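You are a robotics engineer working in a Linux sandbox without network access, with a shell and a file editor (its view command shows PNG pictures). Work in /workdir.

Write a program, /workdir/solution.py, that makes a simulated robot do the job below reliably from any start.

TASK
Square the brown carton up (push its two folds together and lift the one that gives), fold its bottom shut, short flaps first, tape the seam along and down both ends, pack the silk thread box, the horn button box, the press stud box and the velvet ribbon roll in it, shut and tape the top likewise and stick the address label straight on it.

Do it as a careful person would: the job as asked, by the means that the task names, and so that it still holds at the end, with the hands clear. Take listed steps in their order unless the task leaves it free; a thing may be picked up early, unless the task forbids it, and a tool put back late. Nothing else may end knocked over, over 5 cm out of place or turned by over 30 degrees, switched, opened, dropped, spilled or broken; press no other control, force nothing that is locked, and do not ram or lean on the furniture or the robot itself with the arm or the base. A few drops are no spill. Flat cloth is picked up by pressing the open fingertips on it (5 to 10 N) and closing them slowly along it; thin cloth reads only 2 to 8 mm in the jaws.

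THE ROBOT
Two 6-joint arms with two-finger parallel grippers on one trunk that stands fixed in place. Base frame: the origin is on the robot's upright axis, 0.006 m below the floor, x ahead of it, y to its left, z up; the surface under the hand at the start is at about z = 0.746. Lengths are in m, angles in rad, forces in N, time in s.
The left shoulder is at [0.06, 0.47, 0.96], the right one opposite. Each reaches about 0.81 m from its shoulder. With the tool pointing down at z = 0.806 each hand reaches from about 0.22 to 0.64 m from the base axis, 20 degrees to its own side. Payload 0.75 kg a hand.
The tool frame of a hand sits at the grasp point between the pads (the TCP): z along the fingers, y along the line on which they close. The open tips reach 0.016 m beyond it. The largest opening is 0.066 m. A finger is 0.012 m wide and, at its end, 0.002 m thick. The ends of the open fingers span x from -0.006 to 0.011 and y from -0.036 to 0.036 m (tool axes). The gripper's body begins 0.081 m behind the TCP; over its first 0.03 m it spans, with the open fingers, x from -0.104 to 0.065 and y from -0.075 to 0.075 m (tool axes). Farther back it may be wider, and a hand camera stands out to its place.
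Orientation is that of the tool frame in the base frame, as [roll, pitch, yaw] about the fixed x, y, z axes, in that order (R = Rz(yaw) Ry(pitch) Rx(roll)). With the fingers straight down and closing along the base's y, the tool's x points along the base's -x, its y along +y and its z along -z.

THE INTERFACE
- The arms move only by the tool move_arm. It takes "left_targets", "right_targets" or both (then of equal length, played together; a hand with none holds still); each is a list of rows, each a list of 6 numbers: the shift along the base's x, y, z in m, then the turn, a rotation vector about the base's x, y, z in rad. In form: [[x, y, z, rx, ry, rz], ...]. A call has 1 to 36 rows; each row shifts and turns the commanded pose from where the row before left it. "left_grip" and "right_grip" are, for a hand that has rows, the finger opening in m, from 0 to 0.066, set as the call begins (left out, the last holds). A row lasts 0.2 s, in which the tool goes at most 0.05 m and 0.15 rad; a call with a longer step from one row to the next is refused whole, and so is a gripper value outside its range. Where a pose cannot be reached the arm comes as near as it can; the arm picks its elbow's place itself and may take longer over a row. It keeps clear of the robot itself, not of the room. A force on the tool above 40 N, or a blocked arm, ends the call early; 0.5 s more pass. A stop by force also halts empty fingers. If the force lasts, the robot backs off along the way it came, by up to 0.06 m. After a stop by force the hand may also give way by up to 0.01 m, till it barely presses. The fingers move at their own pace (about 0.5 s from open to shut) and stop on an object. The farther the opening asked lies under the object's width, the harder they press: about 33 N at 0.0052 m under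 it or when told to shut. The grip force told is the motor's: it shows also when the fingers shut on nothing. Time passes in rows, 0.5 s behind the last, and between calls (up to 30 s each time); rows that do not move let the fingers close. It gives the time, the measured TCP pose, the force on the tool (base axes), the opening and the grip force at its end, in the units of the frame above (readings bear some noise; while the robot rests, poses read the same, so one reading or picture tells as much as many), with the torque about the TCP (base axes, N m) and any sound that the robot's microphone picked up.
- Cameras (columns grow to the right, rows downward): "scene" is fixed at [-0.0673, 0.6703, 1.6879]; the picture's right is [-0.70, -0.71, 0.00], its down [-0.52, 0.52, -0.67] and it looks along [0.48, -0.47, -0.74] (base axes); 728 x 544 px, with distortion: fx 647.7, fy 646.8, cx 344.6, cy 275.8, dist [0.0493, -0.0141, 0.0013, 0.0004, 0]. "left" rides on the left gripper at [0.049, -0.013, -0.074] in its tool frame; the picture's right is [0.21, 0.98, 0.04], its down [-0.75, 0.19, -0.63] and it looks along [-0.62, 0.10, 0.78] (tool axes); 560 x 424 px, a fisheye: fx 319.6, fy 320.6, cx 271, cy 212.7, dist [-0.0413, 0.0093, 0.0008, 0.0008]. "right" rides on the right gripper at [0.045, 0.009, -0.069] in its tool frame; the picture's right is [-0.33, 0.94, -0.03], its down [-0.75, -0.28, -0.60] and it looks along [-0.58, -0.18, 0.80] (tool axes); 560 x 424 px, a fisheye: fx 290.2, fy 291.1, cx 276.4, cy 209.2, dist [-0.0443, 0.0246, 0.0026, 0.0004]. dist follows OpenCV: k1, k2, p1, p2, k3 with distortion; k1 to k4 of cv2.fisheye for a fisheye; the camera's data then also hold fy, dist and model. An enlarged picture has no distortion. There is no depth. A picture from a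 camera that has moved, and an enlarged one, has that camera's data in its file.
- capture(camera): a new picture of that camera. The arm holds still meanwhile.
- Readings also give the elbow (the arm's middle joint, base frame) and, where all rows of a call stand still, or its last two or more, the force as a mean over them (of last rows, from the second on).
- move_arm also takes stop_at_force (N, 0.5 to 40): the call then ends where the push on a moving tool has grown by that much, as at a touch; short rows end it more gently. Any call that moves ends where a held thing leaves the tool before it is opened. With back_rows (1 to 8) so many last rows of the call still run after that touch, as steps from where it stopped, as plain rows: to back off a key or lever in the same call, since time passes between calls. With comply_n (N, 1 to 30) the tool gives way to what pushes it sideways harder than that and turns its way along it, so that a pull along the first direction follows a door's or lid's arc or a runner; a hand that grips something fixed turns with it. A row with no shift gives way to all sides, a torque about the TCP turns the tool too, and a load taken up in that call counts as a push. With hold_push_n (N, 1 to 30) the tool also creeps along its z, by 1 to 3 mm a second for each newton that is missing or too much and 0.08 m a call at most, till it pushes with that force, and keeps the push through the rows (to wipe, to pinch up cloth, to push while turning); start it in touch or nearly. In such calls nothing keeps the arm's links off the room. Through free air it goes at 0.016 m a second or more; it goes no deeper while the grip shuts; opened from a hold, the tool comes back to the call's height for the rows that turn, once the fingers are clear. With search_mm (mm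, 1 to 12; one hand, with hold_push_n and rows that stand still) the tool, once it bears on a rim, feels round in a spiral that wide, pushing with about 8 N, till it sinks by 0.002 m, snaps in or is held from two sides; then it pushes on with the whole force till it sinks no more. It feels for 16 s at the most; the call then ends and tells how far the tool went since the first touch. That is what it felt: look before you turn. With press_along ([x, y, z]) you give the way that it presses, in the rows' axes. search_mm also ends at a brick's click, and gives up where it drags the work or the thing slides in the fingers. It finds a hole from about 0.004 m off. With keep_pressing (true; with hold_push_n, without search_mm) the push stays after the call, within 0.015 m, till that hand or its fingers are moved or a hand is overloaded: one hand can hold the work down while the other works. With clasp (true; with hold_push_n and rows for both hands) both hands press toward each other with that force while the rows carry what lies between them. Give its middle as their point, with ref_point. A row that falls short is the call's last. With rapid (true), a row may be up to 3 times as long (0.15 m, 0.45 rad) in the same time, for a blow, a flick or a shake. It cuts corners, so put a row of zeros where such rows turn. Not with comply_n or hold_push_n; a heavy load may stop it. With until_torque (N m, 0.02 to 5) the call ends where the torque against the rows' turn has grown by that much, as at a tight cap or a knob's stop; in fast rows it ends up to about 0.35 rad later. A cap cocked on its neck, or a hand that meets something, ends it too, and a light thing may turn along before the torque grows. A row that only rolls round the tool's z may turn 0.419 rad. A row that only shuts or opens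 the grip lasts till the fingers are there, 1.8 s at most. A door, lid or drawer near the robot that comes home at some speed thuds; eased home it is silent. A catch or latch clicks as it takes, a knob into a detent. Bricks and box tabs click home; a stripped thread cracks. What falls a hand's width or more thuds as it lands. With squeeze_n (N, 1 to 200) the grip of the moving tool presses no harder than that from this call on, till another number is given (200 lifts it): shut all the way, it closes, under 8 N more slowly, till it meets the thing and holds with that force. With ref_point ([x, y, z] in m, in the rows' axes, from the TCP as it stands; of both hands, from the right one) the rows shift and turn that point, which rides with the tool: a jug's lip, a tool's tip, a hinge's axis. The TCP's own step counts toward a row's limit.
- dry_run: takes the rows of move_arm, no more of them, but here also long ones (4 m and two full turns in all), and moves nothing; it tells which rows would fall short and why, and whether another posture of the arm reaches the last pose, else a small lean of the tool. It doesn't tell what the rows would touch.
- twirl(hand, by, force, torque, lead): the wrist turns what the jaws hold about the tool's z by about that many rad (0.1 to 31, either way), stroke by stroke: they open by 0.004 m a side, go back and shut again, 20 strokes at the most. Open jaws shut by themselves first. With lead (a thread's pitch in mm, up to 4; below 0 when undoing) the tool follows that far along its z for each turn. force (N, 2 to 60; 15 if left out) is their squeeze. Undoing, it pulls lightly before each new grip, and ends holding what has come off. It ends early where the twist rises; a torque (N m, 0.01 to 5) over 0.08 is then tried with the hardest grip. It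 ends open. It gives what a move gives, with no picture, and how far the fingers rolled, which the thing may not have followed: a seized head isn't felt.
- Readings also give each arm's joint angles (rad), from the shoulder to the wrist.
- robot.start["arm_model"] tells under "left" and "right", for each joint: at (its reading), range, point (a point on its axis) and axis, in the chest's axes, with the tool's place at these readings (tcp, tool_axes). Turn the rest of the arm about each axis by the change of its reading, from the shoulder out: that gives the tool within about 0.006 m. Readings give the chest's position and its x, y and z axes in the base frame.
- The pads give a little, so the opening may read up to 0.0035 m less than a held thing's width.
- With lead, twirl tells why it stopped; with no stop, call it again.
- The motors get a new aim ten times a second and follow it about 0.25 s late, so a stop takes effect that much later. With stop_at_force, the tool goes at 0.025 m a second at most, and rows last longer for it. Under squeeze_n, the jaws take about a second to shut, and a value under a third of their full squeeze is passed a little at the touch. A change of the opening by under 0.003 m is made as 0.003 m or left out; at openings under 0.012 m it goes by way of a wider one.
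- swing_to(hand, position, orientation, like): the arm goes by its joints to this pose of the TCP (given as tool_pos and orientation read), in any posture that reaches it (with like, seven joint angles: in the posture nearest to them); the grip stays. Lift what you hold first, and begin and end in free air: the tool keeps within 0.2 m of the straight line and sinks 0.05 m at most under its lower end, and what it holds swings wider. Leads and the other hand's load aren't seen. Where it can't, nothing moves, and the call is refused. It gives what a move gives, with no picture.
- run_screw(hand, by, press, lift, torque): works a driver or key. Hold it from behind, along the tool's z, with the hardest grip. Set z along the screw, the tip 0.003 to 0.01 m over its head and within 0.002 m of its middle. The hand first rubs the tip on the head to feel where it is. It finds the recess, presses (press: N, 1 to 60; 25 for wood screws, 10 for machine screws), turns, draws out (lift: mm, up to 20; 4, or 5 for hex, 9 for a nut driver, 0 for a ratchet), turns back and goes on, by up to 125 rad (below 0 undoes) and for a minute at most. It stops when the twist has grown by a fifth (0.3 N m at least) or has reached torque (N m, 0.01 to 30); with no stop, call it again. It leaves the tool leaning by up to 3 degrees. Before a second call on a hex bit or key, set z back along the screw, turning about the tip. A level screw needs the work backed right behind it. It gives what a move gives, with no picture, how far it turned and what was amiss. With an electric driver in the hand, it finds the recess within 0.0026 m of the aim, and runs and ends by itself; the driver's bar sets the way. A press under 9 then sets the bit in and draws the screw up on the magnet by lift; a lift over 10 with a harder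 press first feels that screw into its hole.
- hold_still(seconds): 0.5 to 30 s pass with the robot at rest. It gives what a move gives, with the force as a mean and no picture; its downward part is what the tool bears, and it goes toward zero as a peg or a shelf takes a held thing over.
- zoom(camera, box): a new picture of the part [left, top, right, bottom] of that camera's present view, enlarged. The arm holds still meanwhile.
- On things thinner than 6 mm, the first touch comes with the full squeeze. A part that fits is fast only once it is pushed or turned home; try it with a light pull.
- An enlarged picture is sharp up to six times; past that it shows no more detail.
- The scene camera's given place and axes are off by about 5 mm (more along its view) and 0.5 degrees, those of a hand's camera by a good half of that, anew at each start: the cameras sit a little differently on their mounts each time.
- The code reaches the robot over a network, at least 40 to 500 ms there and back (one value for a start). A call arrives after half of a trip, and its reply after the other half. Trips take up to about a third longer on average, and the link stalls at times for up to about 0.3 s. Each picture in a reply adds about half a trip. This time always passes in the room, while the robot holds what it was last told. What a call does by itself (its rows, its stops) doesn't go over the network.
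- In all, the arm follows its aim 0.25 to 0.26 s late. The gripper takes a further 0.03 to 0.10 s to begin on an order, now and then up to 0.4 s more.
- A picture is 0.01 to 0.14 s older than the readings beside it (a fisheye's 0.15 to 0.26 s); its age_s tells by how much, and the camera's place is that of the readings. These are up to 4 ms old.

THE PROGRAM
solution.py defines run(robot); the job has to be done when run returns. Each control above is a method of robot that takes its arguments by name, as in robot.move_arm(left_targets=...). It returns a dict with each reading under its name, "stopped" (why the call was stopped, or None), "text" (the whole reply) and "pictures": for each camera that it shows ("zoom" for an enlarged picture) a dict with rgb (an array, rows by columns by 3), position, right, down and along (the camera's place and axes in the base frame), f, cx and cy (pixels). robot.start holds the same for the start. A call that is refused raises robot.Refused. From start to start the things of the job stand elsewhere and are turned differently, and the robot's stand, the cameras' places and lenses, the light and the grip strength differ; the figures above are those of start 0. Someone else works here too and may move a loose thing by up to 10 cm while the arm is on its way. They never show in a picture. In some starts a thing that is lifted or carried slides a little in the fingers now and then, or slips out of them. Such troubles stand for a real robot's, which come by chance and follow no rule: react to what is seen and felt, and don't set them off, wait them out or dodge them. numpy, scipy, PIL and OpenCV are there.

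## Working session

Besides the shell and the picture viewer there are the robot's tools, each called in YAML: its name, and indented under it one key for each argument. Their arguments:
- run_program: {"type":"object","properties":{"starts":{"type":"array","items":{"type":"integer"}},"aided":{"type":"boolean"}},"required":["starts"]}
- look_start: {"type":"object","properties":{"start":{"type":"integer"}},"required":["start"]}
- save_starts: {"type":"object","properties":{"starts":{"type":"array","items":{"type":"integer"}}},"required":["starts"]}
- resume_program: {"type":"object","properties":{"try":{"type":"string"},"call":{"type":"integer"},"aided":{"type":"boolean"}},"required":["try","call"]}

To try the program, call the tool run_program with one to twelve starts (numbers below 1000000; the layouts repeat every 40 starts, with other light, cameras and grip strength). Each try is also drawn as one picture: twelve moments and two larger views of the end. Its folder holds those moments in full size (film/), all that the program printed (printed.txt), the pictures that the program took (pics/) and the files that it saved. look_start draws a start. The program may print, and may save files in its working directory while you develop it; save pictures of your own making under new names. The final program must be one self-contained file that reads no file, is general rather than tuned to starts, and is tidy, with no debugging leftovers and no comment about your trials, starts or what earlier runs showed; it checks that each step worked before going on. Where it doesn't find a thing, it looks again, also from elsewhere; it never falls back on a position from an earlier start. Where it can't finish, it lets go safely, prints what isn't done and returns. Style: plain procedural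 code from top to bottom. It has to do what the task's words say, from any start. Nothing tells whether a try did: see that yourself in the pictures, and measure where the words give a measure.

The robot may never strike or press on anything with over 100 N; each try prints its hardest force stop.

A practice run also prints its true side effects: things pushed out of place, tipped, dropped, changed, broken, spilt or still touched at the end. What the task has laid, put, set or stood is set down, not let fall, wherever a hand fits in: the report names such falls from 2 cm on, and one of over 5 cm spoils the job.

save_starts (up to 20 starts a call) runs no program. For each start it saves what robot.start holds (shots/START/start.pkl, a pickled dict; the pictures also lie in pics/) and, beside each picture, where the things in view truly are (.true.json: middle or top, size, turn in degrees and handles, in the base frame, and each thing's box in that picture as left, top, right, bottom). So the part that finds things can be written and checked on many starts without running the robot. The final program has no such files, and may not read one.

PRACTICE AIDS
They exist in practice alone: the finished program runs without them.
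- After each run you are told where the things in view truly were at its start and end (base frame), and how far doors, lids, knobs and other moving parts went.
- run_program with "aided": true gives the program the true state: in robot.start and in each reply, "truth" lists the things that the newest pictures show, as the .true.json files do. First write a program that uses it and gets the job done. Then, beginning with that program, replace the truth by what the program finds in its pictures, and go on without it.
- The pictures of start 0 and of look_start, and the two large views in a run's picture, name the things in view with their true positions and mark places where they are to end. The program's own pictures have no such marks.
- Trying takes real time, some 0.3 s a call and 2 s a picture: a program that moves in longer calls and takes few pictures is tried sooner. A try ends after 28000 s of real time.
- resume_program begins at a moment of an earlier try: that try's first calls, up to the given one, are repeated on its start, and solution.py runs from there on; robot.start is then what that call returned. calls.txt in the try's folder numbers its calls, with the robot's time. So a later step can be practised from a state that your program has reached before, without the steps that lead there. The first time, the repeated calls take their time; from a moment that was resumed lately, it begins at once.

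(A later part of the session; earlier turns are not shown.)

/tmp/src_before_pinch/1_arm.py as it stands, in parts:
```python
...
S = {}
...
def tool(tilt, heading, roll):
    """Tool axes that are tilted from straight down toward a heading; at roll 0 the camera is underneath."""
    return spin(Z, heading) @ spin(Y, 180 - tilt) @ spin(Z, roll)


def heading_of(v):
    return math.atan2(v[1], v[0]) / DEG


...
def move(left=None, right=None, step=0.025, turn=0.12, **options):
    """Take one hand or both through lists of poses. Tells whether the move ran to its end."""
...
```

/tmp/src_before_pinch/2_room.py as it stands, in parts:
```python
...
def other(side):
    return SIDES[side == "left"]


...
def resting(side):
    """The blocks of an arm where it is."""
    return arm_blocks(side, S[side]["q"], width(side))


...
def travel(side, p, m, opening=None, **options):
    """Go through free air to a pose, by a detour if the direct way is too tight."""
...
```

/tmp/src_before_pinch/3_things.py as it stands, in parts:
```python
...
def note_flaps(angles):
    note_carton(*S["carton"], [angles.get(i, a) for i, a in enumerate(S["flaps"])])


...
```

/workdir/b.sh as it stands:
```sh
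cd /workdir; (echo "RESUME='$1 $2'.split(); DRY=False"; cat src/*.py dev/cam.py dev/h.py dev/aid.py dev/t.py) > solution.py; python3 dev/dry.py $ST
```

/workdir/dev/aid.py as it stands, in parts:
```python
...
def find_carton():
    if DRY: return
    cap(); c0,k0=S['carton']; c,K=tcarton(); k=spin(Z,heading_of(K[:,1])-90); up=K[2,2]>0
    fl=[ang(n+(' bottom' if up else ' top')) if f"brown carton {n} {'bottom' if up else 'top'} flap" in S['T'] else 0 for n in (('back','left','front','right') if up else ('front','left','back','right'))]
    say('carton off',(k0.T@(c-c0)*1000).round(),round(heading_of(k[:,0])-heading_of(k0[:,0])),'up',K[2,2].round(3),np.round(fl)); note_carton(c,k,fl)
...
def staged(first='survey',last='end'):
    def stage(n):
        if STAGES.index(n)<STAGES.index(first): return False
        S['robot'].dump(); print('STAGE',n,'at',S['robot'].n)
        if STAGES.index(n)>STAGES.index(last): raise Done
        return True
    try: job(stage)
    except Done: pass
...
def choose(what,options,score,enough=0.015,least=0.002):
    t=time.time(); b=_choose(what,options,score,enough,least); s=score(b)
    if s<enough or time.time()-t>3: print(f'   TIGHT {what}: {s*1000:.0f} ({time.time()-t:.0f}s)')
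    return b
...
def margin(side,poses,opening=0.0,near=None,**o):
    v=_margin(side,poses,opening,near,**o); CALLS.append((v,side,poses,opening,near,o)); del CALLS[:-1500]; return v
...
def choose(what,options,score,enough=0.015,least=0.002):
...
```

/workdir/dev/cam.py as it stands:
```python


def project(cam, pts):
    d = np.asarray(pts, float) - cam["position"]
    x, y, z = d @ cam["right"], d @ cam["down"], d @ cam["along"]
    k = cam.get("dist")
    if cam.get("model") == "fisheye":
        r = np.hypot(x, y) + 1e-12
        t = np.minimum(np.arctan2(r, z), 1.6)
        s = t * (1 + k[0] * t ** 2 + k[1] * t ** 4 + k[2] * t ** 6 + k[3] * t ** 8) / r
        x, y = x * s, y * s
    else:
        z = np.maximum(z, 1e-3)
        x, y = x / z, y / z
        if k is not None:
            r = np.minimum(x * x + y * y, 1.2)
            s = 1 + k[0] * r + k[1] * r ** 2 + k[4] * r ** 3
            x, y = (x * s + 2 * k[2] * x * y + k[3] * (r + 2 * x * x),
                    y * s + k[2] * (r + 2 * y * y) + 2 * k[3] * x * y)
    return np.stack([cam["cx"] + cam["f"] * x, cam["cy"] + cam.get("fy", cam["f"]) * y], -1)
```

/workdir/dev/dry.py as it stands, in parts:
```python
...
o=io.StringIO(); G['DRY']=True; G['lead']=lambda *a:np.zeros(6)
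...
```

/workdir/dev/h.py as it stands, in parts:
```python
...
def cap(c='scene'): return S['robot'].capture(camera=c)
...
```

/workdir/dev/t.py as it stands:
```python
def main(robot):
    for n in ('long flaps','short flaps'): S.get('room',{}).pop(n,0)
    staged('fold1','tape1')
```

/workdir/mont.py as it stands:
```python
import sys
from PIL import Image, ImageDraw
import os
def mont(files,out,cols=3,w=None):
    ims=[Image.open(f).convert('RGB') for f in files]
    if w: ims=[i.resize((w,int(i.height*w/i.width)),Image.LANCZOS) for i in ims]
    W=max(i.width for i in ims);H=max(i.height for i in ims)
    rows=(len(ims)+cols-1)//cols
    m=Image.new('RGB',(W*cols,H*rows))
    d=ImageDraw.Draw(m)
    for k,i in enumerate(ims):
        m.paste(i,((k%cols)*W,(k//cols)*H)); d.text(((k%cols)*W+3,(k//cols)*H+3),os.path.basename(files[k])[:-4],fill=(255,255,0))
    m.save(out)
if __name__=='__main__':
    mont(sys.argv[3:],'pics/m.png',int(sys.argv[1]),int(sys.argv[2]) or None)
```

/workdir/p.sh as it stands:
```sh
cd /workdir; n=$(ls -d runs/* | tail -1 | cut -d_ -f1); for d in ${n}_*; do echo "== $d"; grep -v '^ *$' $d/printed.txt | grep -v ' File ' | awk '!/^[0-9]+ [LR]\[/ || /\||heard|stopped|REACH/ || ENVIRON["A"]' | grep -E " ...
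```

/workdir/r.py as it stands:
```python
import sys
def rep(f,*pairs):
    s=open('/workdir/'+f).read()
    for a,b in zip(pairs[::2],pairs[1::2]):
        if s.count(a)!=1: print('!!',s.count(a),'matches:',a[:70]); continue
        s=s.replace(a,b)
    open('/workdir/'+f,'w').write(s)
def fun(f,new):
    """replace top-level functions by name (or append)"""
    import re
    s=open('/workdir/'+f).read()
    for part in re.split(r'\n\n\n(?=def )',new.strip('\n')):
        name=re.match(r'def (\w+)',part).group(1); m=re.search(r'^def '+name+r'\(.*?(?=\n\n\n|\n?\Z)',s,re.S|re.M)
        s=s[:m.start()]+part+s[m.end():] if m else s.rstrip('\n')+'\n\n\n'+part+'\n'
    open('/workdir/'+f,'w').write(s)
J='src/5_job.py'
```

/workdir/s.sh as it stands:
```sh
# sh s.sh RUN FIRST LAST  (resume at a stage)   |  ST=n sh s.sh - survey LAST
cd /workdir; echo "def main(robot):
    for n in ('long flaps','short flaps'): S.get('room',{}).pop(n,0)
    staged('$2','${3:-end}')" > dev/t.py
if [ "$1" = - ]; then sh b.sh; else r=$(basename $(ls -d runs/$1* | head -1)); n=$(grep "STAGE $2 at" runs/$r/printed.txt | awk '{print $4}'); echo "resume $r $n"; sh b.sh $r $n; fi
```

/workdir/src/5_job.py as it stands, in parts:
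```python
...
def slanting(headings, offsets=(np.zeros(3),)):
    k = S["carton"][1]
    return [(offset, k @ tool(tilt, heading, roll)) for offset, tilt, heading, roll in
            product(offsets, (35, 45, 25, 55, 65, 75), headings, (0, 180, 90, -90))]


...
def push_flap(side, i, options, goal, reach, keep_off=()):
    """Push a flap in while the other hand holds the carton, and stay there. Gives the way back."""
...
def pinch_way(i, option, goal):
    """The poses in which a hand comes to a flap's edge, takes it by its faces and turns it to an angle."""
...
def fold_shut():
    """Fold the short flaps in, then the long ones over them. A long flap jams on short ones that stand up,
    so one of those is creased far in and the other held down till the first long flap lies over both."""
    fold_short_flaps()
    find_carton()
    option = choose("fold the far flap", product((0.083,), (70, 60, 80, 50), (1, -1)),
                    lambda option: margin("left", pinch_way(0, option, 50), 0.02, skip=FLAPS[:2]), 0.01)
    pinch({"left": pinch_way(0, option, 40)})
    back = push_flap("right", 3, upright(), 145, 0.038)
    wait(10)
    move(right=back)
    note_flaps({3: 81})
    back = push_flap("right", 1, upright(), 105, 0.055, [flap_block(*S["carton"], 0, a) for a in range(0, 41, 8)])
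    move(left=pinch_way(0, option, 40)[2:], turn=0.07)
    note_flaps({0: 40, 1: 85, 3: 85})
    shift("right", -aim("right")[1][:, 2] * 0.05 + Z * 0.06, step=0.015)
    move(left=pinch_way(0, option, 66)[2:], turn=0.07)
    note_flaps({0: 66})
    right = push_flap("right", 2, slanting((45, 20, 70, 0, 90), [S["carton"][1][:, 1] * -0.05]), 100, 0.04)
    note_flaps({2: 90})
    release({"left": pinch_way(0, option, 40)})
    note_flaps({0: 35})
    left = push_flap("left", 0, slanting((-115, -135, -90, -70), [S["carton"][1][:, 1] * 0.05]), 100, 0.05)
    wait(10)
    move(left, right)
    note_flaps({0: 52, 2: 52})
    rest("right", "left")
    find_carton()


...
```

```bash
cd /workdir && sh p.sh
```

```text
== runs/073_start9
STAGE fold1 at 36
 carton off [12. 1. 0.] 5 up 1.0 [1. 29. -1. -0.] 
42 L[364 -110 916] e[2 1 8] F[1 -2 6] R[448 -196 913] e[0 3 5] F[1 -1 7] | W87.5 c[352,-206,869] y-45 t90 LB=101 RB=84 
44 L[333 -80 1019] e[1 1 -2] F[4 -8 -1] R[499 -250 1021] e[0 0 0] F[-11 0 -2] | W87.4 c[352,-206,869] y-45 t90 LB=59 RB=48 
 carton off [3. -1. 0.] 1 up 1.0 [-1. 59. -2. 48.] 
 TIGHT push the right flap in: 12 (1s)
48 L[404 -39 970] e[0 1 -1] F[-5 7 2] g2.5 | W86.3 c[357,-195,869] y-45 t90 LB=59 RB=48 
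50 R[481 -198 1022] e[-2 1 1] F[10 7 4] | W86.3 c[358,-195,869] y-45 t90 LB=59 RB=48 
51 R[477 -192 892] e[-2 4 5] F[0 3 8] | W87.4 c[361,-196,869] y-45 t90 LB=59 RB=138 
 TIGHT push the left flap in: 6 (1s)
53 R[480 -198 1019] e[-2 2 -2] F[-3 -2 -4] | W89.4 c[366,-201,869] y-44 t90 LB=59 RB=84 
55 R[371 -116 909] e[0 1 3] F[0 0 5] | W89.4 c[366,-201,869] y-44 t90 LB=99 RB=84 
56 L[381 -62 962] e[1 2 3] F[-2 11 3] g2.5 | W90.3 c[366,-202,869] y-44 t90 BB=38 LB=101 RB=85 
57 R[369 -114 1019] e[-2 3 3] F[-5 -6 -5] | W90.1 c[366,-202,870] y-44 t90 BB=38 LB=86 RB=86 
58 L[372 -73 944] e[1 1 4] F[-1 6 4] g2.5 | W89.4 c[366,-201,870] y-44 t89 BB=64 LB=88 RB=88 
60 R[416 -214 916] e[-2 1 -1] F[0 -5 4] | W87.5 c[396,-192,870] y-32 t90 BB=66 LB=87 RB=89 
61 L[384 -60 963] e[4 4 4] F[3 -9 0] g3.6 | W87.5 c[398,-193,872] y-30 t90 BB=43 LB=84 RB=88 
62 L[383 -61 960] e[3 3 2] F[2 -8 -2] g19.8 | W87.5 c[398,-192,869] y-30 t90 BB=36 LB=82 RB=88 
63 L[332 -32 973] e[1 2 -1] F[3 -9 -4] g19.4 | W87.5 c[397,-191,869] y-29 t90 BB=36 LB=82 RB=88 
65 L[397 -99 929] e[6 0 13] F[7 -8 12] | W87.6 c[397,-192,870] y-28 t90 BB=90 LB=90 RB=90 
67 L[421 -67 1019] e[0 3 -2] F[-9 10 -5] R[369 -260 1021] e[0 2 -1] F[7 2 1] | W87.4 c[397,-193,869] y-28 t90 BB=51 LB=85 RB=89 
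 carton off [39. -1. 0.] 17 up 1.0 [51. 85. -1. 89.] 
STAGE tape1 at 70
 gun slip [-1 0 0] roller [-2 -160 -27] off [-1 -7 11] H 
85 L[392 -105 928] e[0 -2 13] F[1 -8 16] g65.9 | W87.4 c[389,-224,869] y-19 t90 BB=53 LB=90 RB=89 
97 R[550 -174 1069] e[7 -6 -6] F[6 -1 -10] g22.3 | W87.4 c[388,-224,869] y-19 t90 BB=53 LB=90 RB=89 
98 R[557 -173 1103] e[1 1 -10] F[13 3 -1] g21.6 | W87.4 c[388,-224,869] y-19 t90 BB=52 LB=90 RB=89 
99 R[506 -154 1101] e[12 -13 13] F[18 -1 5] g25.2 | W91.3 c[386,-229,869] y-23 t90 BB=58 LB=90 RB=90 
100 L[390 -104 993] e[-2 -1 3] F[-5 15 -4] g65.9 | W87.4 c[288,-183,869] y-23 t90 BB=51 LB=85 RB=89 
107 R[306 -40 1083] e[13 -6 2] F[5 -12 0] g22.3 | W90.6 c[276,-151,880] y-1 t93 BB=44 LB=85 RB=86 
108 R[231 7 1039] e[14 1 14] F[7 1 10] g23.0 | W91.2 c[271,-150,890] y-1 t95 BB=67 LB=89 RB=88 
109 R[227 6 1036] e[10 0 10] F[17 6 12] g25.2 | W91.6 c[270,-150,890] y-1 t95 BB=69 LB=89 RB=88 
110 R[224 4 1032] e[7 -2 6] F[20 8 11] g29.2 | W92.4 c[270,-152,890] y-2 t95 BB=70 LB=89 RB=88 
111 R[229 -5 1033] e[-6 -2 7] F[9 8 9] g29.5 | W92.4 c[271,-152,888] y-2 t95 BB=70 LB=89 RB=88 
112 R[232 -7 1032] e[-7 -2 6] F[8 8 8] g29.5 | W92.4 c[272,-153,887] y-2 t94 BB=70 LB=89 RB=88 
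113 R[234 -8 1031] e[-7 -1 5] F[6 8 7] g29.2 | W92.4 c[274,-153,884] y-2 t93 BB=70 LB=89 RB=88 
114 R[239 -12 1029] e[-6 -3 3] F[5 6 8] g28.8 | W92.4 c[277,-155,875] y-2 t90 BB=70 LB=89 RB=88 
115 R[242 -13 1029] e[-7 -2 3] F[7 7 6] g27.7 | W92.4 c[278,-155,874] y-2 t90 BB=70 LB=89 RB=88 
116 R[244 -15 1028] e[-8 -2 2] F[5 7 6] g26.3 | W92.4 c[278,-155,873] y-2 t90 BB=70 LB=89 RB=88 
117 R[248 -17 1028] e[-7 -2 2] F[6 6 5] g24.8 | W92.4 c[279,-155,873] y-2 t90 BB=70 LB=89 RB=88 
118 R[252 -18 1028] e[-8 -2 2] F[6 7 5] g23.4 | W92.4 c[279,-155,872] y-2 t90 BB=70 LB=89 RB=88 
119 R[255 -19 1026] e[-8 -1 0] F[5 8 4] g23.0 | W92.4 c[280,-155,871] y-2 t90 BB=70 LB=89 RB=88 
120 R[257 -21 1024] e[-9 0 -2] F[5 7 3] g23.0 | W92.4 c[280,-156,871] y-2 t90 BB=70 LB=89 RB=88 
121 R[263 -19 1008] e[-6 3 10] F[3 2 13] g22.7 | W92.4 c[282,-158,869] y-2 t90 BB=76 LB=89 RB=88 
122 R[299 -36 1031] e[-6 5 -1] F[0 2 -1] g22.7 | W92.4 c[282,-158,869] y-2 t90 BB=80 LB=89 RB=89 
123 R[325 -49 1040] e[-5 4 -1] F[0 1 -2] g22.3 | W92.4 c[282,-158,869] y-2 t90 BB=81 LB=90 RB=89 
124 R[345 -61 1047] e[-2 2 1] F[1 2 -3] g22.3 | W92.4 c[282,-158,869] y-2 t90 BB=79 LB=90 RB=89 
125 R[573 -183 1146] e[-1 1 -10] F[-12 -3 -9] g21.6 | W90.0 c[294,-153,869] y0 t90 BB=50 LB=90 RB=87 
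131 R[401 -494 760] e[0 1 1] F[-6 1 13] g21.6 | W89.9 c[294,-153,869] y0 t90 BB=50 LB=90 RB=87 
STAGE turn at 133
END 133 370
```

```bash
cd /workdir && python3 - <<'E'
from r import *
rep(J,'''    move(left=pinch_way(0, option, 66)[2:], turn=0.07)
    note_flaps({0: 66})
    right = push_flap("right", 2, slanting((45, 20, 70, 0, 90), [S["carton"][1][:, 1] * -0.05]), 100, 0.04)''','''    move(left=pinch_way(0, option, 55)[2:], turn=0.07)
    note_flaps({0: 55})
    opposite = [S["carton"][1][:, 1] * 0.07]
    right = push_flap("right", 2, slanting((45, 20, 70, 0, 90), opposite), 100, 0.045)''','''pinch_way(0, option, 40)})
    note_flaps({0: 35})''','''pinch_way(0, option, 36)})
    note_flaps({0: 30})''','[S["carton"][1][:, 1] * 0.05]), 100','opposite), 100')
E
V=1 sh s.sh 071 fold1 tape1 | grep -vE '^[0-9]+ [LR]\['
```

```text
resume 071_start9 36
STAGE fold1 at 36
   TIGHT push the right flap in: 10 (1s)
   TIGHT push the left flap in: 6 (1s)
STAGE tape1 at 67
STAGE turn at 121
END 121 343
```

resume_program:
  try: "071_start9"
  call: 36
  aided: true

```text
start 9: the program ran to its end; ended at 364 s after 87 calls; force stops 0; side effects: none; picture: runs/074_start9/film.png
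truly, at the start (base frame, m): brown carton middle [0.449, -0.078, 0.745], turned -93.0 degrees; silk thread box middle [0.343, 0.147, 0.76], turned -145.0 degrees; brown carton inside top [0.405, -0.076, 0.821], turned -93.0 degrees; horn button box middle [0.376, 0.245, 0.759], turned 87.0 degrees; press stud box middle [0.566, 0.259, 0.757], turned 161.0 degrees; velvet ribbon roll middle [0.427, 0.128, 0.757], turned 50.0 degrees; address label middle [0.535, 0.143, 0.818], turned -93.0 degrees; label feeder middle [0.561, 0.142, 0.78], turned -93.0 degrees; brown carton front bottom flap middle [0.361, -0.074, 0.745], turned to 0.0 degrees (shut 90.0, open 0.0); brown carton left bottom flap middle [0.366, -0.044, 0.751], turned to 0.0 degrees (shut 90.0, open 0.0); brown carton back bottom flap middle [0.353, -0.223, 0.754], turned to 0.0 degrees (shut 90.0, open 0.0); brown carton left wall middle [0.451, -0.048, 0.751], turned to 2.0 degrees (shut 90.0, open 0.0); brown carton right bottom flap middle [0.356, -0.254, 0.747], turned to -0.0 degrees (shut 90.0, open 0.0); black project board middle [0.441, -0.153, 0.737], turned -93.0 degrees; brown carton back wall middle [0.442, -0.228, 0.754], turned to 178.0 degrees (shut 90.0, open 0.0); brown carton right wall middle [0.44, -0.258, 0.747], turned to 2.0 degrees (shut 90.0, open 0.0)
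truly, at the end (base frame, m): brown carton middle [0.379, -0.205, 0.869], turned -43.0 degrees; silk thread box middle [0.343, 0.147, 0.76], turned -145.0 degrees; brown carton inside top [0.431, -0.149, 0.914], turned -43.0 degrees; horn button box middle [0.376, 0.245, 0.759], turned 87.0 degrees; press stud box middle [0.566, 0.259, 0.757], turned 161.0 degrees; velvet ribbon roll middle [0.427, 0.128, 0.757], turned 50.0 degrees; address label middle [0.535, 0.143, 0.818], turned -93.0 degrees; brown carton back bottom flap middle [0.457, -0.121, 0.92], turned to 90.3 degrees (shut 90.0, open 0.0); brown carton left bottom flap middle [0.381, -0.102, 0.916], turned to 90.0 degrees (shut 90.0, open 0.0); red tape gun middle [0.437, -0.481, 0.772], turned 6.0 degrees; brown carton back wall middle [0.484, -0.093, 0.869], turned to 90.1 degrees (shut 90.0, open 0.0); brown carton front bottom flap middle [0.405, -0.178, 0.92], turned to 90.2 degrees (shut 90.0, open 0.0); brown carton right bottom flap middle [0.481, -0.196, 0.916], turned to 90.0 degrees (shut 90.0, open 0.0); brown carton left wall middle [0.353, -0.076, 0.869], turned to 89.9 degrees (shut 90.0, open 0.0); brown carton right wall middle [0.509, -0.222, 0.869], turned to 89.9 degrees (shut 90.0, open 0.0); brown carton back top flap middle [0.483, -0.093, 0.781], turned to 0.9 degrees (shut 90.0, open 0.0)
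truly, parts that move: brown carton front bottom flap turns from 90 (shut) to 0 (open) degrees: 0 at the start, -1.5 to 90.3 on the way, 90.2 at the end; brown carton left bottom flap turns from 90 (shut) to 0 (open) degrees: 0 at the start, 0 to 103.2 on the way, 90 at the end; brown carton back bottom flap turns from 90 (shut) to 0 (open) degrees: 0 at the start, -1.4 to 90.3 on the way, 90.3 at the end; brown carton left wall turns from 90 (shut) to 0 (open) degrees: 2 at the start, 2 to 90.2 on the way, 89.9 at the end; brown carton right bottom flap turns from 90 (shut) to 0 (open) degrees: -0 at the start, -0 to 138.8 on the way, 90 at the end; brown carton back wall turns from 90 (shut) to 0 (open) degrees: 178 at the start, 89.8 to 178 on the way, 90.1 at the end; brown carton right wall turns from 90 (shut) to 0 (open) degrees: 2 at the start, 2 to 90.2 on the way, 89.9 at the end; brown carton left top flap turns from 90 (shut) to 0 (open) degrees: 0 at the start, 0 to 0 on the way, 0 at the end
```

```bash
cd /workdir && sh p.sh | tail -n +15
```

```text
56 L[381 -63 962] e[1 1 4] F[-2 10 3] g2.5 | W89.8 c[363,-202,869] y-45 t89 BB=37 LB=101 RB=86 
57 R[366 -120 1017] e[0 1 2] F[-9 -9 -5] | W89.6 c[363,-201,869] y-45 t89 BB=38 LB=85 RB=86 
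58 L[375 -70 953] e[2 0 4] F[-1 8 3] g2.5 | W88.9 c[363,-201,870] y-45 t89 BB=52 LB=86 RB=88 
59 R[283 -176 1022] e[0 2 1] F[5 5 2] | W88.9 c[363,-201,870] y-45 t89 BB=53 LB=86 RB=88 
60 R[336 -119 926] e[0 7 10] F[2 2 11] | W89.6 c[366,-201,869] y-44 t90 BB=54 FB=83 FT=3 LB=89 RB=89 
61 L[382 -60 961] e[0 1 0] F[2 -8 -1] g2.5 | W90.1 c[366,-201,869] y-44 t90 BB=37 FB=86 FT=4 LB=89 RB=89 
62 L[382 -60 960] e[1 2 0] F[2 -7 -3] g20.5 | W90.0 c[366,-201,869] y-44 t90 BB=30 FB=86 FT=4 LB=90 RB=90 
63 L[335 -29 976] e[2 1 -2] F[3 -8 -3] g20.5 | W90.2 c[366,-201,869] y-44 t90 BB=30 FB=87 FT=4 LB=90 RB=90 
65 L[410 -48 1023] e[0 4 2] F[2 -1 3] | W90.2 c[366,-201,869] y-44 t90 BB=30 FB=88 FT=3 LB=90 RB=90 
66 L[377 -85 926] e[1 1 10] F[1 0 9] | W89.8 c[366,-201,869] y-44 t90 BB=90 FB=88 FT=3 LB=90 RB=90 
68 L[411 -50 1020] e[1 3 -1] F[-1 0 -6] R[282 -176 1020] e[-2 1 -1] F[5 5 0] | W89.8 c[366,-201,869] y-44 t90 BB=53 FB=51 FT=3 LB=87 RB=87 
70 L[302 420 1002] e[2 0 2] F[6 -2 0] | W89.8 c[366,-201,869] y-44 t90 BB=53 FB=51 LB=87 RB=87 
 carton off [14. -4. 0.] 1 up 1.0 [53. 87. 51. 87.] 
STAGE tape1 at 71
 gun slip [0 -1 0] roller [-2 -163 -23] off [1 -6 11] H 
85 L[385 -117 934] e[1 -5 18] F[0 -3 13] g65.2 | W89.9 c[366,-196,869] y-46 t90 BB=86 FB=87 LB=90 RB=90 
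86 L[385 -117 933] e[1 -5 18] F[1 -3 13] g65.2 | W89.9 c[366,-196,869] y-46 t90 BB=87 FB=88 LB=90 RB=90 
94 R[521 -235 1046] e[6 -8 -2] F[12 -1 -5] g22.0 heard: rip 
95 R[518 -233 1070] e[6 -7 -6] F[5 -3 -10] g22.0 heard: rip 
97 R[467 -181 1102] e[0 0 14] F[7 1 7] g21.6 heard: rip, rip, rip | W89.9 c[366,-196,869] y-46 t90 BB=90 FB=90 LB=90 RB=90 
100 L[450 -84 953] e[0 3 2] F[1 -1 2] | W89.9 c[365,-196,869] y-46 t90 BB=90 FB=90 LB=90 RB=90 
106 R[307 -21 1093] e[3 1 12] F[1 -7 5] g22.7 heard: rip | W89.9 c[366,-195,869] y-46 t90 BB=90 FB=90 LB=90 RB=90 
107 R[240 38 1018] e[-3 -1 -8] F[-1 3 -1] g21.6 heard: rip 
109 R[252 30 1021] e[-5 6 -5] F[-3 13 -5] g22.0 heard: rip | W89.9 c[378,-204,869] y-43 t90 BB=90 FB=90 LB=90 RB=90 
110 R[252 27 998] e[-7 5 0] F[-4 5 0] g22.0 heard: rip | W89.9 c[378,-205,869] y-43 t90 BB=90 FB=90 LB=90 RB=90 
111 R[284 -4 1028] e[-4 2 -3] F[0 11 -4] g22.0 | W89.9 c[379,-205,869] y-43 t90 BB=90 FB=90 LB=90 RB=90 
114 R[532 -244 1151] e[0 0 -7] F[-8 -1 -8] g22.0 heard: snap 
STAGE turn at 123
END 123 364
```

```bash
cd /workdir && ls runs/074_start9 runs/074_start9/film runs/074_start9/pics | head -50 | tr '\n' ' '; A=1 sh p.sh | tail -n 38 | head -30 | cut -c1-60; python3 - <<'E'
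from PIL import Image
im=Image.open('/workdir/runs/074_start9/film.png'); print(im.size)
E
```

```text
runs/074_start9: calls.txt film film.png pics printed.txt solution.py state.pkl  runs/074_start9/film: 00_110s.png 01_121s.png 02_136s.png 03_145s.png 04_173s.png 05_199s.png 06_211s.png 07_242s.png 08_269s.png 09_301s.png 10_343s.png 11_364s.png  runs/074_start9/pics: 055_scene.json 055_scene.png 066_scene.json 066_scene.png 099_scene.json 099_scene.png 101_right.json 101_right.png 112_right.json 112_right.png 86 L[385 -117 933] e[1 -5 18] F[1 -3 13] g65.2 | W89.9 c[366
87 R[540 -251 1037] e[-1 1 -10] F[10 2 -4] g21.6 
88 R[542 -253 1046] e[1 0 -1] F[9 3 -4] g21.6 
89 R[530 -243 1045] e[1 -2 -2] F[11 1 -4] g21.6 
90 R[528 -242 1045] e[2 -4 -2] F[10 0 -5] g21.6 
91 R[527 -241 1045] e[3 -6 -2] F[13 -1 -3] g21.6 
92 R[526 -240 1046] e[5 -7 -1] F[13 0 -4] g21.6 
93 R[524 -238 1046] e[6 -8 -1] F[11 -1 -5] g21.6 
94 R[521 -235 1046] e[6 -8 -2] F[12 -1 -5] g22.0 heard: rip 
95 R[518 -233 1070] e[6 -7 -6] F[5 -3 -10] g22.0 heard: rip 
96 R[519 -229 1106] e[1 1 -7] F[9 2 -2] g21.6 
97 R[467 -181 1102] e[0 0 14] F[7 1 7] g21.6 heard: rip, rip
98 L[382 -112 987] e[-2 -1 -3] F[1 0 -5] g65.9 
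99 L[382 -113 984] e[0 0 -3] F[1 -1 3] g65.9 
100 L[450 -84 953] e[0 3 2] F[1 -1 2] | W89.9 c[365,-196,869
101 L[453 -87 951] e[3 -1 0] F[-9 8 1] 
102 L[447 -88 947] e[-3 -1 -4] F[10 -10 -3] 
103 L[446 -92 925] e[-4 -5 10] F[1 -1 8] 
104 L[447 -93 925] e[-3 -6 9] F[1 -1 12] 
106 R[307 -21 1093] e[3 1 12] F[1 -7 5] g22.7 heard: rip | W
107 R[240 38 1018] e[-3 -1 -8] F[-1 3 -1] g21.6 heard: rip 
108 R[241 40 1026] e[-1 1 0] F[-1 -1 -7] g21.6 
109 R[252 30 1021] e[-5 6 -5] F[-3 13 -5] g22.0 heard: rip |
110 R[252 27 998] e[-7 5 0] F[-4 5 0] g22.0 heard: rip | W89
111 R[284 -4 1028] e[-4 2 -3] F[0 11 -4] g22.0 | W89.9 c[379
112 R[301 -19 1041] e[-7 7 -1] F[-2 12 -2] g22.0 
113 R[314 -32 1048] e[-9 8 2] F[-2 12 1] g22.0 
114 R[532 -244 1151] e[0 0 -7] F[-8 -1 -8] g22.0 heard: snap
115 L[444 -89 977] e[-6 -3 -14] F[-1 0 -5] 
116 L[444 -89 973] e[0 1 -4] F[-1 1 2] 
(1280, 1000)
```

View /workdir/runs/074_start9/film.png

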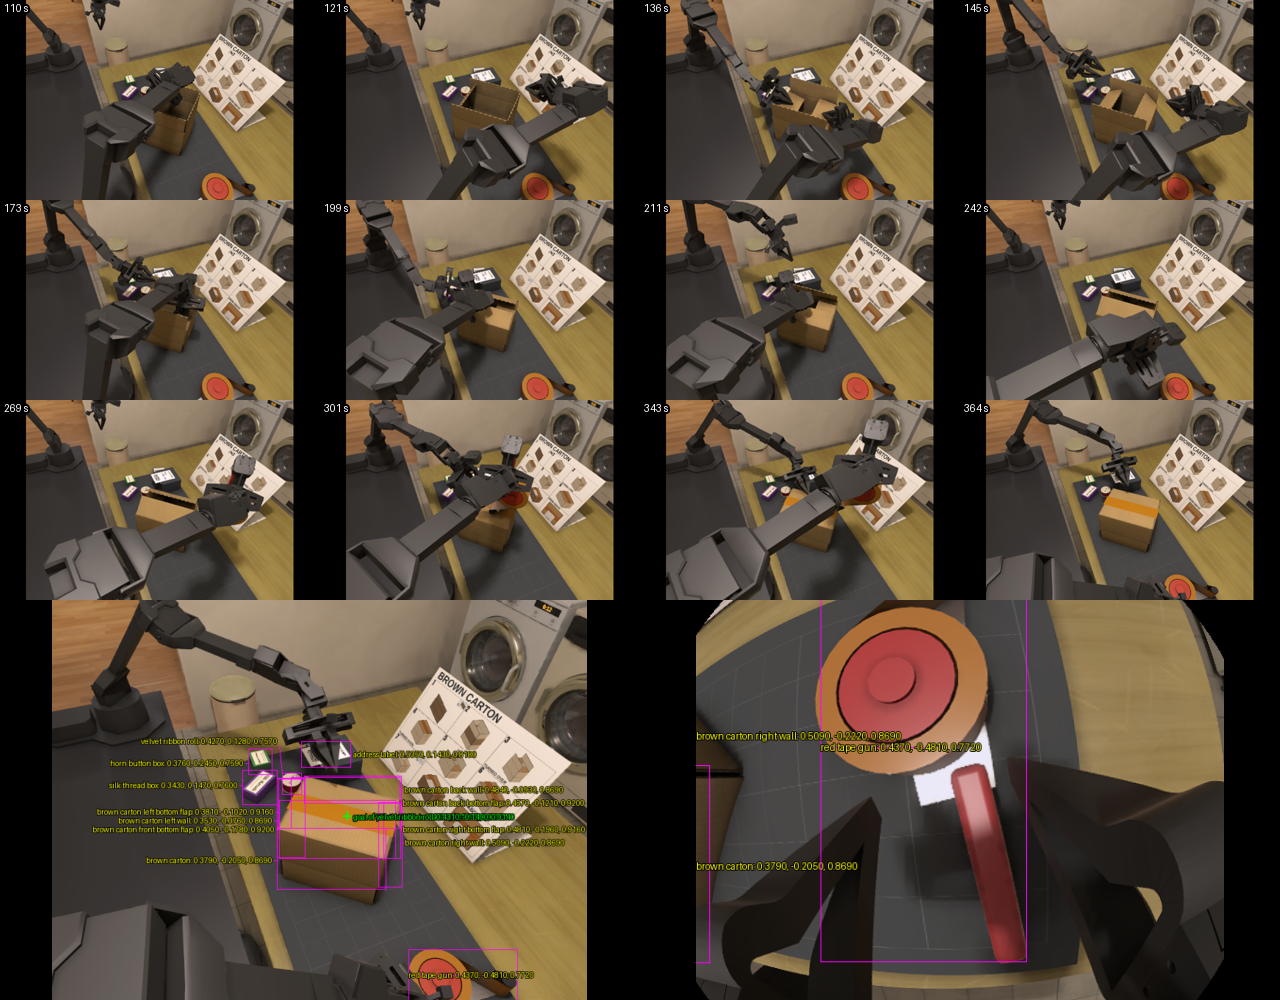

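```bash
cd /workdir && cat >> dev/aid.py <<'E'
def view(side,target,heading,tilts=(60,50,70,40),ds=(0.1,0.14,0.07,0.2)):
    def at(o):
        m=tool(o[1],heading+o[0],o[3]); return target-m@[0.01,0,o[2]],m
    travel(side,*at(choose('look',product((0,20,-20,40,-40),tilts,ds,(180,90,-90,0)),lambda o:margin(side,[at(o)],0.066,beside=resting(other(side))))),0.066); return cap(side)
E
cat > dev/t.py <<'E'
def main(robot):
    find_carton(); c,k=S['carton']; view('left',c+k@[0,0.1,0.02],heading_of(-k[:,1])); view('right',c+k@[0,-0.1,0.02],heading_of(k[:,1]))
    staged('turn','splay')
E
V=1 sh b.sh 074_start9 123 | grep -vE '^[0-9]+ [LR]\['
```

```text
STAGE turn at 129
STAGE splay at 139
solution.py", line 1294, in run
  File "/workdir/solution.py", line 1447, in main
  File "/workdir/solution.py", line 1392, in staged
  File "/workdir/solution.py", line 1205, in job
  File "/workdir/solution.py", line 882, in splay_flaps
  File "/workdir/solution.py", line 395, in choose_pair
  File "/workdir/solution.py", line 1421, in choose
  File "/workdir/solution.py", line 1396, in choose
  File "/workdir/solution.py", line 371, in choose
Trouble: there is no room to splay the long flaps

END 139 441
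```

resume_program:
  try: "074_start9"
  call: 123
  aided: true

```text
start 9: the program ran to its end; ended at 435 s after 19 calls; force stops 0; side effects: none; picture: runs/075_start9/film.png
truly, at the start (base frame, m): brown carton middle [0.449, -0.078, 0.745], turned -93.0 degrees; silk thread box middle [0.343, 0.147, 0.76], turned -145.0 degrees; brown carton inside top [0.405, -0.076, 0.821], turned -93.0 degrees; horn button box middle [0.376, 0.245, 0.759], turned 87.0 degrees; press stud box middle [0.566, 0.259, 0.757], turned 161.0 degrees; velvet ribbon roll middle [0.427, 0.128, 0.757], turned 50.0 degrees; address label middle [0.535, 0.143, 0.818], turned -93.0 degrees; label feeder middle [0.561, 0.142, 0.78], turned -93.0 degrees; brown carton front bottom flap middle [0.361, -0.074, 0.745], turned to 0.0 degrees (shut 90.0, open 0.0); brown carton left bottom flap middle [0.366, -0.044, 0.751], turned to 0.0 degrees (shut 90.0, open 0.0); brown carton back bottom flap middle [0.353, -0.223, 0.754], turned to 0.0 degrees (shut 90.0, open 0.0); brown carton left wall middle [0.451, -0.048, 0.751], turned to 2.0 degrees (shut 90.0, open 0.0); brown carton right bottom flap middle [0.356, -0.254, 0.747], turned to -0.0 degrees (shut 90.0, open 0.0); black project board middle [0.441, -0.153, 0.737], turned -93.0 degrees; brown carton back wall middle [0.442, -0.228, 0.754], turned to 178.0 degrees (shut 90.0, open 0.0); brown carton right wall middle [0.44, -0.258, 0.747], turned to 2.0 degrees (shut 90.0, open 0.0)
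truly, at the end (base frame, m): brown carton middle [0.43, -0.059, 0.852], turned -159.0 degrees; silk thread box middle [0.343, 0.147, 0.76], turned -145.0 degrees; brown carton inside top [0.375, -0.129, 0.852], turned -159.0 degrees; horn button box middle [0.376, 0.244, 0.759], turned 87.0 degrees; press stud box middle [0.566, 0.259, 0.757], turned 161.0 degrees; velvet ribbon roll middle [0.427, 0.128, 0.757], turned 50.0 degrees; address label middle [0.535, 0.143, 0.818], turned -93.0 degrees; brown carton back top flap middle [0.255, -0.034, 0.851], turned to 0.9 degrees (shut 90.0, open 0.0); brown carton back wall middle [0.287, -0.116, 0.851], turned to 90.1 degrees (shut 90.0, open 0.0); brown carton left top flap middle [0.33, -0.016, 0.767], turned to 36.5 degrees (shut 90.0, open 0.0); brown carton front top flap middle [0.397, 0.023, 0.852], turned to 0.6 degrees (shut 90.0, open 0.0); brown carton right top flap middle [0.327, -0.009, 0.957], turned to 1.8 degrees (shut 90.0, open 0.0); brown carton back bottom flap middle [0.341, -0.149, 0.852], turned to 90.2 degrees (shut 90.0, open 0.0); brown carton right wall middle [0.358, -0.088, 0.958], turned to 89.9 degrees (shut 90.0, open 0.0); brown carton front bottom flap middle [0.413, -0.12, 0.852], turned to 90.2 degrees (shut 90.0, open 0.0); brown carton left wall middle [0.359, -0.088, 0.745], turned to 89.9 degrees (shut 90.0, open 0.0)
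truly, parts that move: brown carton front bottom flap turns from 90 (shut) to 0 (open) degrees: 0 at the start, -1.5 to 90.3 on the way, 90.2 at the end; brown carton left bottom flap turns from 90 (shut) to 0 (open) degrees: 0 at the start, 0 to 103.2 on the way, 89.9 at the end; brown carton back bottom flap turns from 90 (shut) to 0 (open) degrees: 0 at the start, -1.4 to 90.3 on the way, 90.2 at the end; brown carton left wall turns from 90 (shut) to 0 (open) degrees: 2 at the start, 2 to 90.2 on the way, 89.9 at the end; brown carton right bottom flap turns from 90 (shut) to 0 (open) degrees: -0 at the start, -0 to 138.8 on the way, 89.9 at the end; brown carton back wall turns from 90 (shut) to 0 (open) degrees: 178 at the start, 89.8 to 178 on the way, 90.1 at the end; brown carton right wall turns from 90 (shut) to 0 (open) degrees: 2 at the start, 2 to 90.2 on the way, 89.9 at the end; brown carton left top flap turns from 90 (shut) to 0 (open) degrees: 0 at the start, 0 to 64.2 on the way, 36.5 at the end
```

```bash
cd /workdir && sh p.sh; python3 mont.py 3 480 $(ls runs/075*/pics/*{left,right}.png | head -2) $(ls runs/075*/film/* | tail -1)
```

```text
== runs/075_start9
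 carton off [6. -10. 0.] 1 up 1.0 [90. 90. 90. 90.] 
STAGE turn at 130
 carton off [0. 0. 0.] 0 up 1.0 [90. 90. 90. 90.] 
 TIGHT turn the carton over: 14 (1s)
137 L[351 -77 839] e[-8 -3 -2] F[-11 12 -3] R[514 -230 833] e[11 -19 0] F[16 -8 -1] g59.8 | W89.9 c[384,-212,870] y-42 t90 BB=90 FB=90 LB=90 RB=90 
138 L[379 -52 936] e[1 0 -1] F[-8 7 0] R[439 -246 932] e[-1 0 0] F[8 2 -5] g59.8 | W89.9 c[501,-94,795] y-56 t90 BB=90 FB=90 LB=90 RB=90 
140 L[348 -78 892] e[13 -8 52] F[-1 6 30] R[455 -230 834] e[0 1 1] F[2 0 2] g59.8 | W89.9 c[461,-67,830] y-55 t90 BB=90 FB=90 FT=5 LB=90 LT=64 RB=90 
141 L[313 -48 844] e[2 -2 12] F[2 -3 1] R[482 -265 833] e[1 1 1] F[-10 -1 1] g59.8 | W89.9 c[430,-59,852] y-159 t90 BB=90 FB=90 LB=90 LT=36 RB=90 
STAGE splay at 141
 carton off [12. 77. 56.] -128 up 0.002 [90. 90. 90. 90.] 
Traceback (most recent call last):
<run_path>.Trouble: there is no room to splay the long flaps
END 142 435
```

View /workdir/pics/m.png

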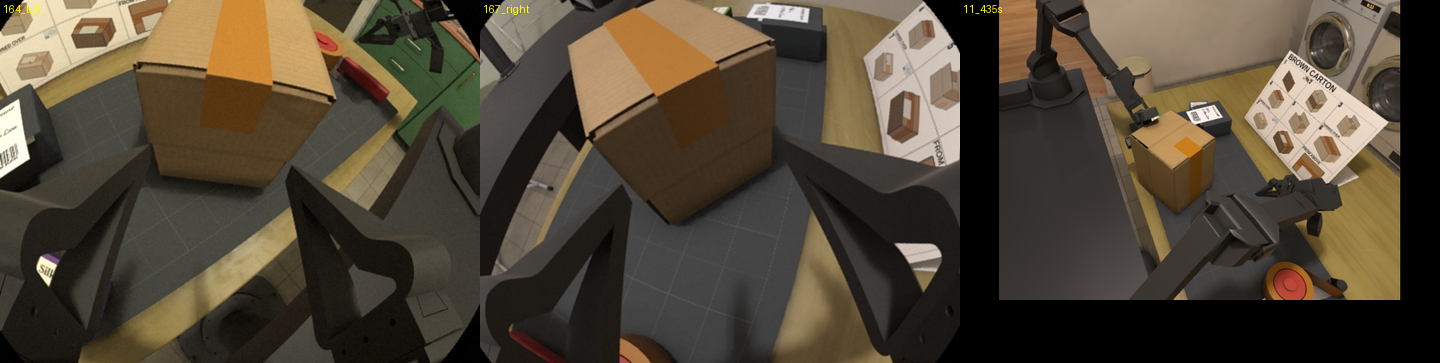

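```bash
cd /workdir && for r in $(grep -l "clasp" runs/0[0-5]*/solution.py runs/0[0-5]*/calls.txt | cut -d/ -f2 | uniq); do echo == $r; done; for r in 054 055 056 057; do echo == $r; sed -n '/^def main/,$p' runs/${r}*/solution.py | cut -c1-220 | head -14; done | tail -32; for r in 055 056 057; do grep -v '^ *$' runs/${r}*/printed.txt | sed -E "s/ g0.0//g; s/ [0-9]d//g; s/\[ +/[/g; s/ +/ /g; s/ [BFLR]B=90//g" | cut -c1-170 | tail -9; done
```

```text
== 036_start9
                if r[s+'_contact_force'][2]>24: break
            log.append((s,L)); go(s,P+Z*0.12,m)
== 056
def main(robot):
    sync(); o,B=tboard(); z=o[2]; log=[]; VERB[0]=0
    for (pl,tl,hl),(pr,tr,hr) in (((0.47,0.22),0,-30),((0.55,-0.37),0,0)),(((0.47,0.22),25,-30),((0.55,-0.37),30,10)),(((0.47,0.22),55,-90),((0.55,-0.35),55,70)):
        k=1 if tl==55 else -1; mL=frame(lean(tl,hl),k*lean(90,hl)); mR=frame(lean(tr,hr),k*lean(90,hr)); PL=np.r_[pl,z]; PR=np.r_[pr,z]
        travel('left',PL+Z*0.12,mL,left_grip=0); travel('right',PR+Z*0.12,mR,right_grip=0)
        move(left=[(PL+Z*0.01,mL)],right=[(PR+Z*0.01,mR)]); settle(*SIDES)
        for s,P,m in(('left',PL,mL),('right',PR,mR)):
            L=[]
            for d in(-5,4,10,16,22,28,36,44,52):
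                try:
                    if not go(s,P-Z*d/1000,m,step=0.006): break
                except Trouble: break
                r=S['reply']; q=posture(s,*pose(s),joints(s)); qs_=posture(s,*S[s]['sent'],q); L.append((q,qs_,r[s+'_contact_force'],r[s+'_wrist_torque']))
                print(s[0],d,((pose(s)[0]-P)*1000).round(1),((qs_-q)*1000).round(),r[s+'_contact_force'],r[s+'_wrist_torque'])
== 057
def main(robot):
    cap(); lab(); L=np.array([0.535,0.143,0.818]); B=rot(Z*-3*D)
    z=B@lean(68,0); e=L+B@[-0.057,0,0]
    for k in(1,-1): qs('left',e,frame(z,k*np.cross(z,Z)))
    c,K=tcarton(); K=rot(Z*26*D); top=c+Z*0.0525; z2=K@lean(60,-68)
    for k in(1,-1): qs('left',top,frame(z2,k*np.cross(z2,Z)))
    print(S['left']['q'])
    k=-1; m=frame(z,k*np.cross(z,Z)); m2=frame(z2,k*np.cross(z2,Z))
    travel('left',e-z*0.03+Z*0.08,m,left_grip=0.024); go('left',e-z*0.02); settle('left'); cap('left'); go('left',e+B@X*0.014,step=0.006); peek(L,0.12); grip('left',0); lab(); peek(L,0.12)
    for i in range(3): shift('left',Z*0.012-B@X*0.004,step=0.004); cap('left'); lab()
    peek(L,0.12); shift('left',Z*0.06,step=0.006); cap('left'); lab(); peek(L+Z*0.05,0.15)
    shift('left',Z*0.1); p=top+K@[0,0.043,0]
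    travel('left',p+Z*0.09,m2); cap('left'); lab(); peek(top,0.15)
    for h in(0.05,0.035,0.02,0.008): go('left',p+Z*h,step=0.005); peek(top,0.13); lab()
1 L[415 263 982] e[0 0 0] F[0 0 2] g65.9 | W2.0 c[449,-78,745] y-93 t0 
Traceback (most recent call last):
 File "solution.py", line 293, in run
 File "solution.py", line 356, in main
 File "solution.py", line 206, in travel
<run_path>.Trouble: the left hand can't reach [0.47 0.22 0.863]
END 2 2
l 4 [5.6 -1.7 4.7] [2. 15. -8. 20. -13. -21.] [-8.4, 5.5, 14.8] [0.18, 0.29, 0.08]
l 10 [9.8 -4.2 4.7] [2. 23. -1. 13. -12. -16.] [-10.4, 6.5, 19.7] [0.24, 0.41, 0.02]
l 16 [12.3 -5.6 4.9] [2. 36. -1. 17. -13. -22.] [-12.3, 7.1, 25.2] [0.21, 0.43, 0.03]
l -5 [8.9 -1.6 26.4] [1. 43. -14. -6. -9. 13.] [-6.8, 1.6, 3.4] [-0.14, 0.08, -0.18]
l 4 [8. -1.8 17.9] [1. 47. -20. -4. -8. 7.] [-4.0, -0.2, 3.7] [-0.11, 0.12, -0.12]
l 10 [6.8 -1.4 12. ] [1. 49. -26. -3. -8. 6.] [-7.7, 1.2, 4.5] [-0.13, 0.04, -0.12]
l 16 [8.4 -1.4 12. ] [-1. 64. -32. 0. -10. 17.] [-11.1, 1.7, 13.3] [1.36, 0.31, 0.54]
l 22 [12.3 -1.1 12.3] [-3. 77. -29. -5. -12. 52.] [-16.7, 4.8, 25.6] [3.11, 0.64, 1.11]
END 43 65
221 L[397 -124 945] e[-1 -4 4] F[0 -3 3] 
 label {'centre': [0.535, 0.143, 0.818], 'yaw': -93.0, 'tilt': 0, 'foot_top_z': [0.817, 0.819]} 
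223 L[397 -122 933] e[-1 -3 4] F[0 -2 3] 
 label {'centre': [0.535, 0.143, 0.818], 'yaw': -93.0, 'tilt': 0, 'foot_top_z': [0.817, 0.819]} 
225 L[397 -122 933] e[-1 -3 4] F[0 -2 2] g11.9 
 label {'centre': [0.535, 0.143, 0.818], 'yaw': -93.0, 'tilt': 0, 'foot_top_z': [0.817, 0.819]} 
226 L[374 -98 951] e[1 -1 1] F[6 -10 -3] g11.9 | W87.8 c[346,-189,869] y-64 t90 
 label {'centre': [0.535, 0.143, 0.818], 'yaw': -93.0, 'tilt': 0, 'foot_top_z': [0.817, 0.819]} 
END 227 599
```

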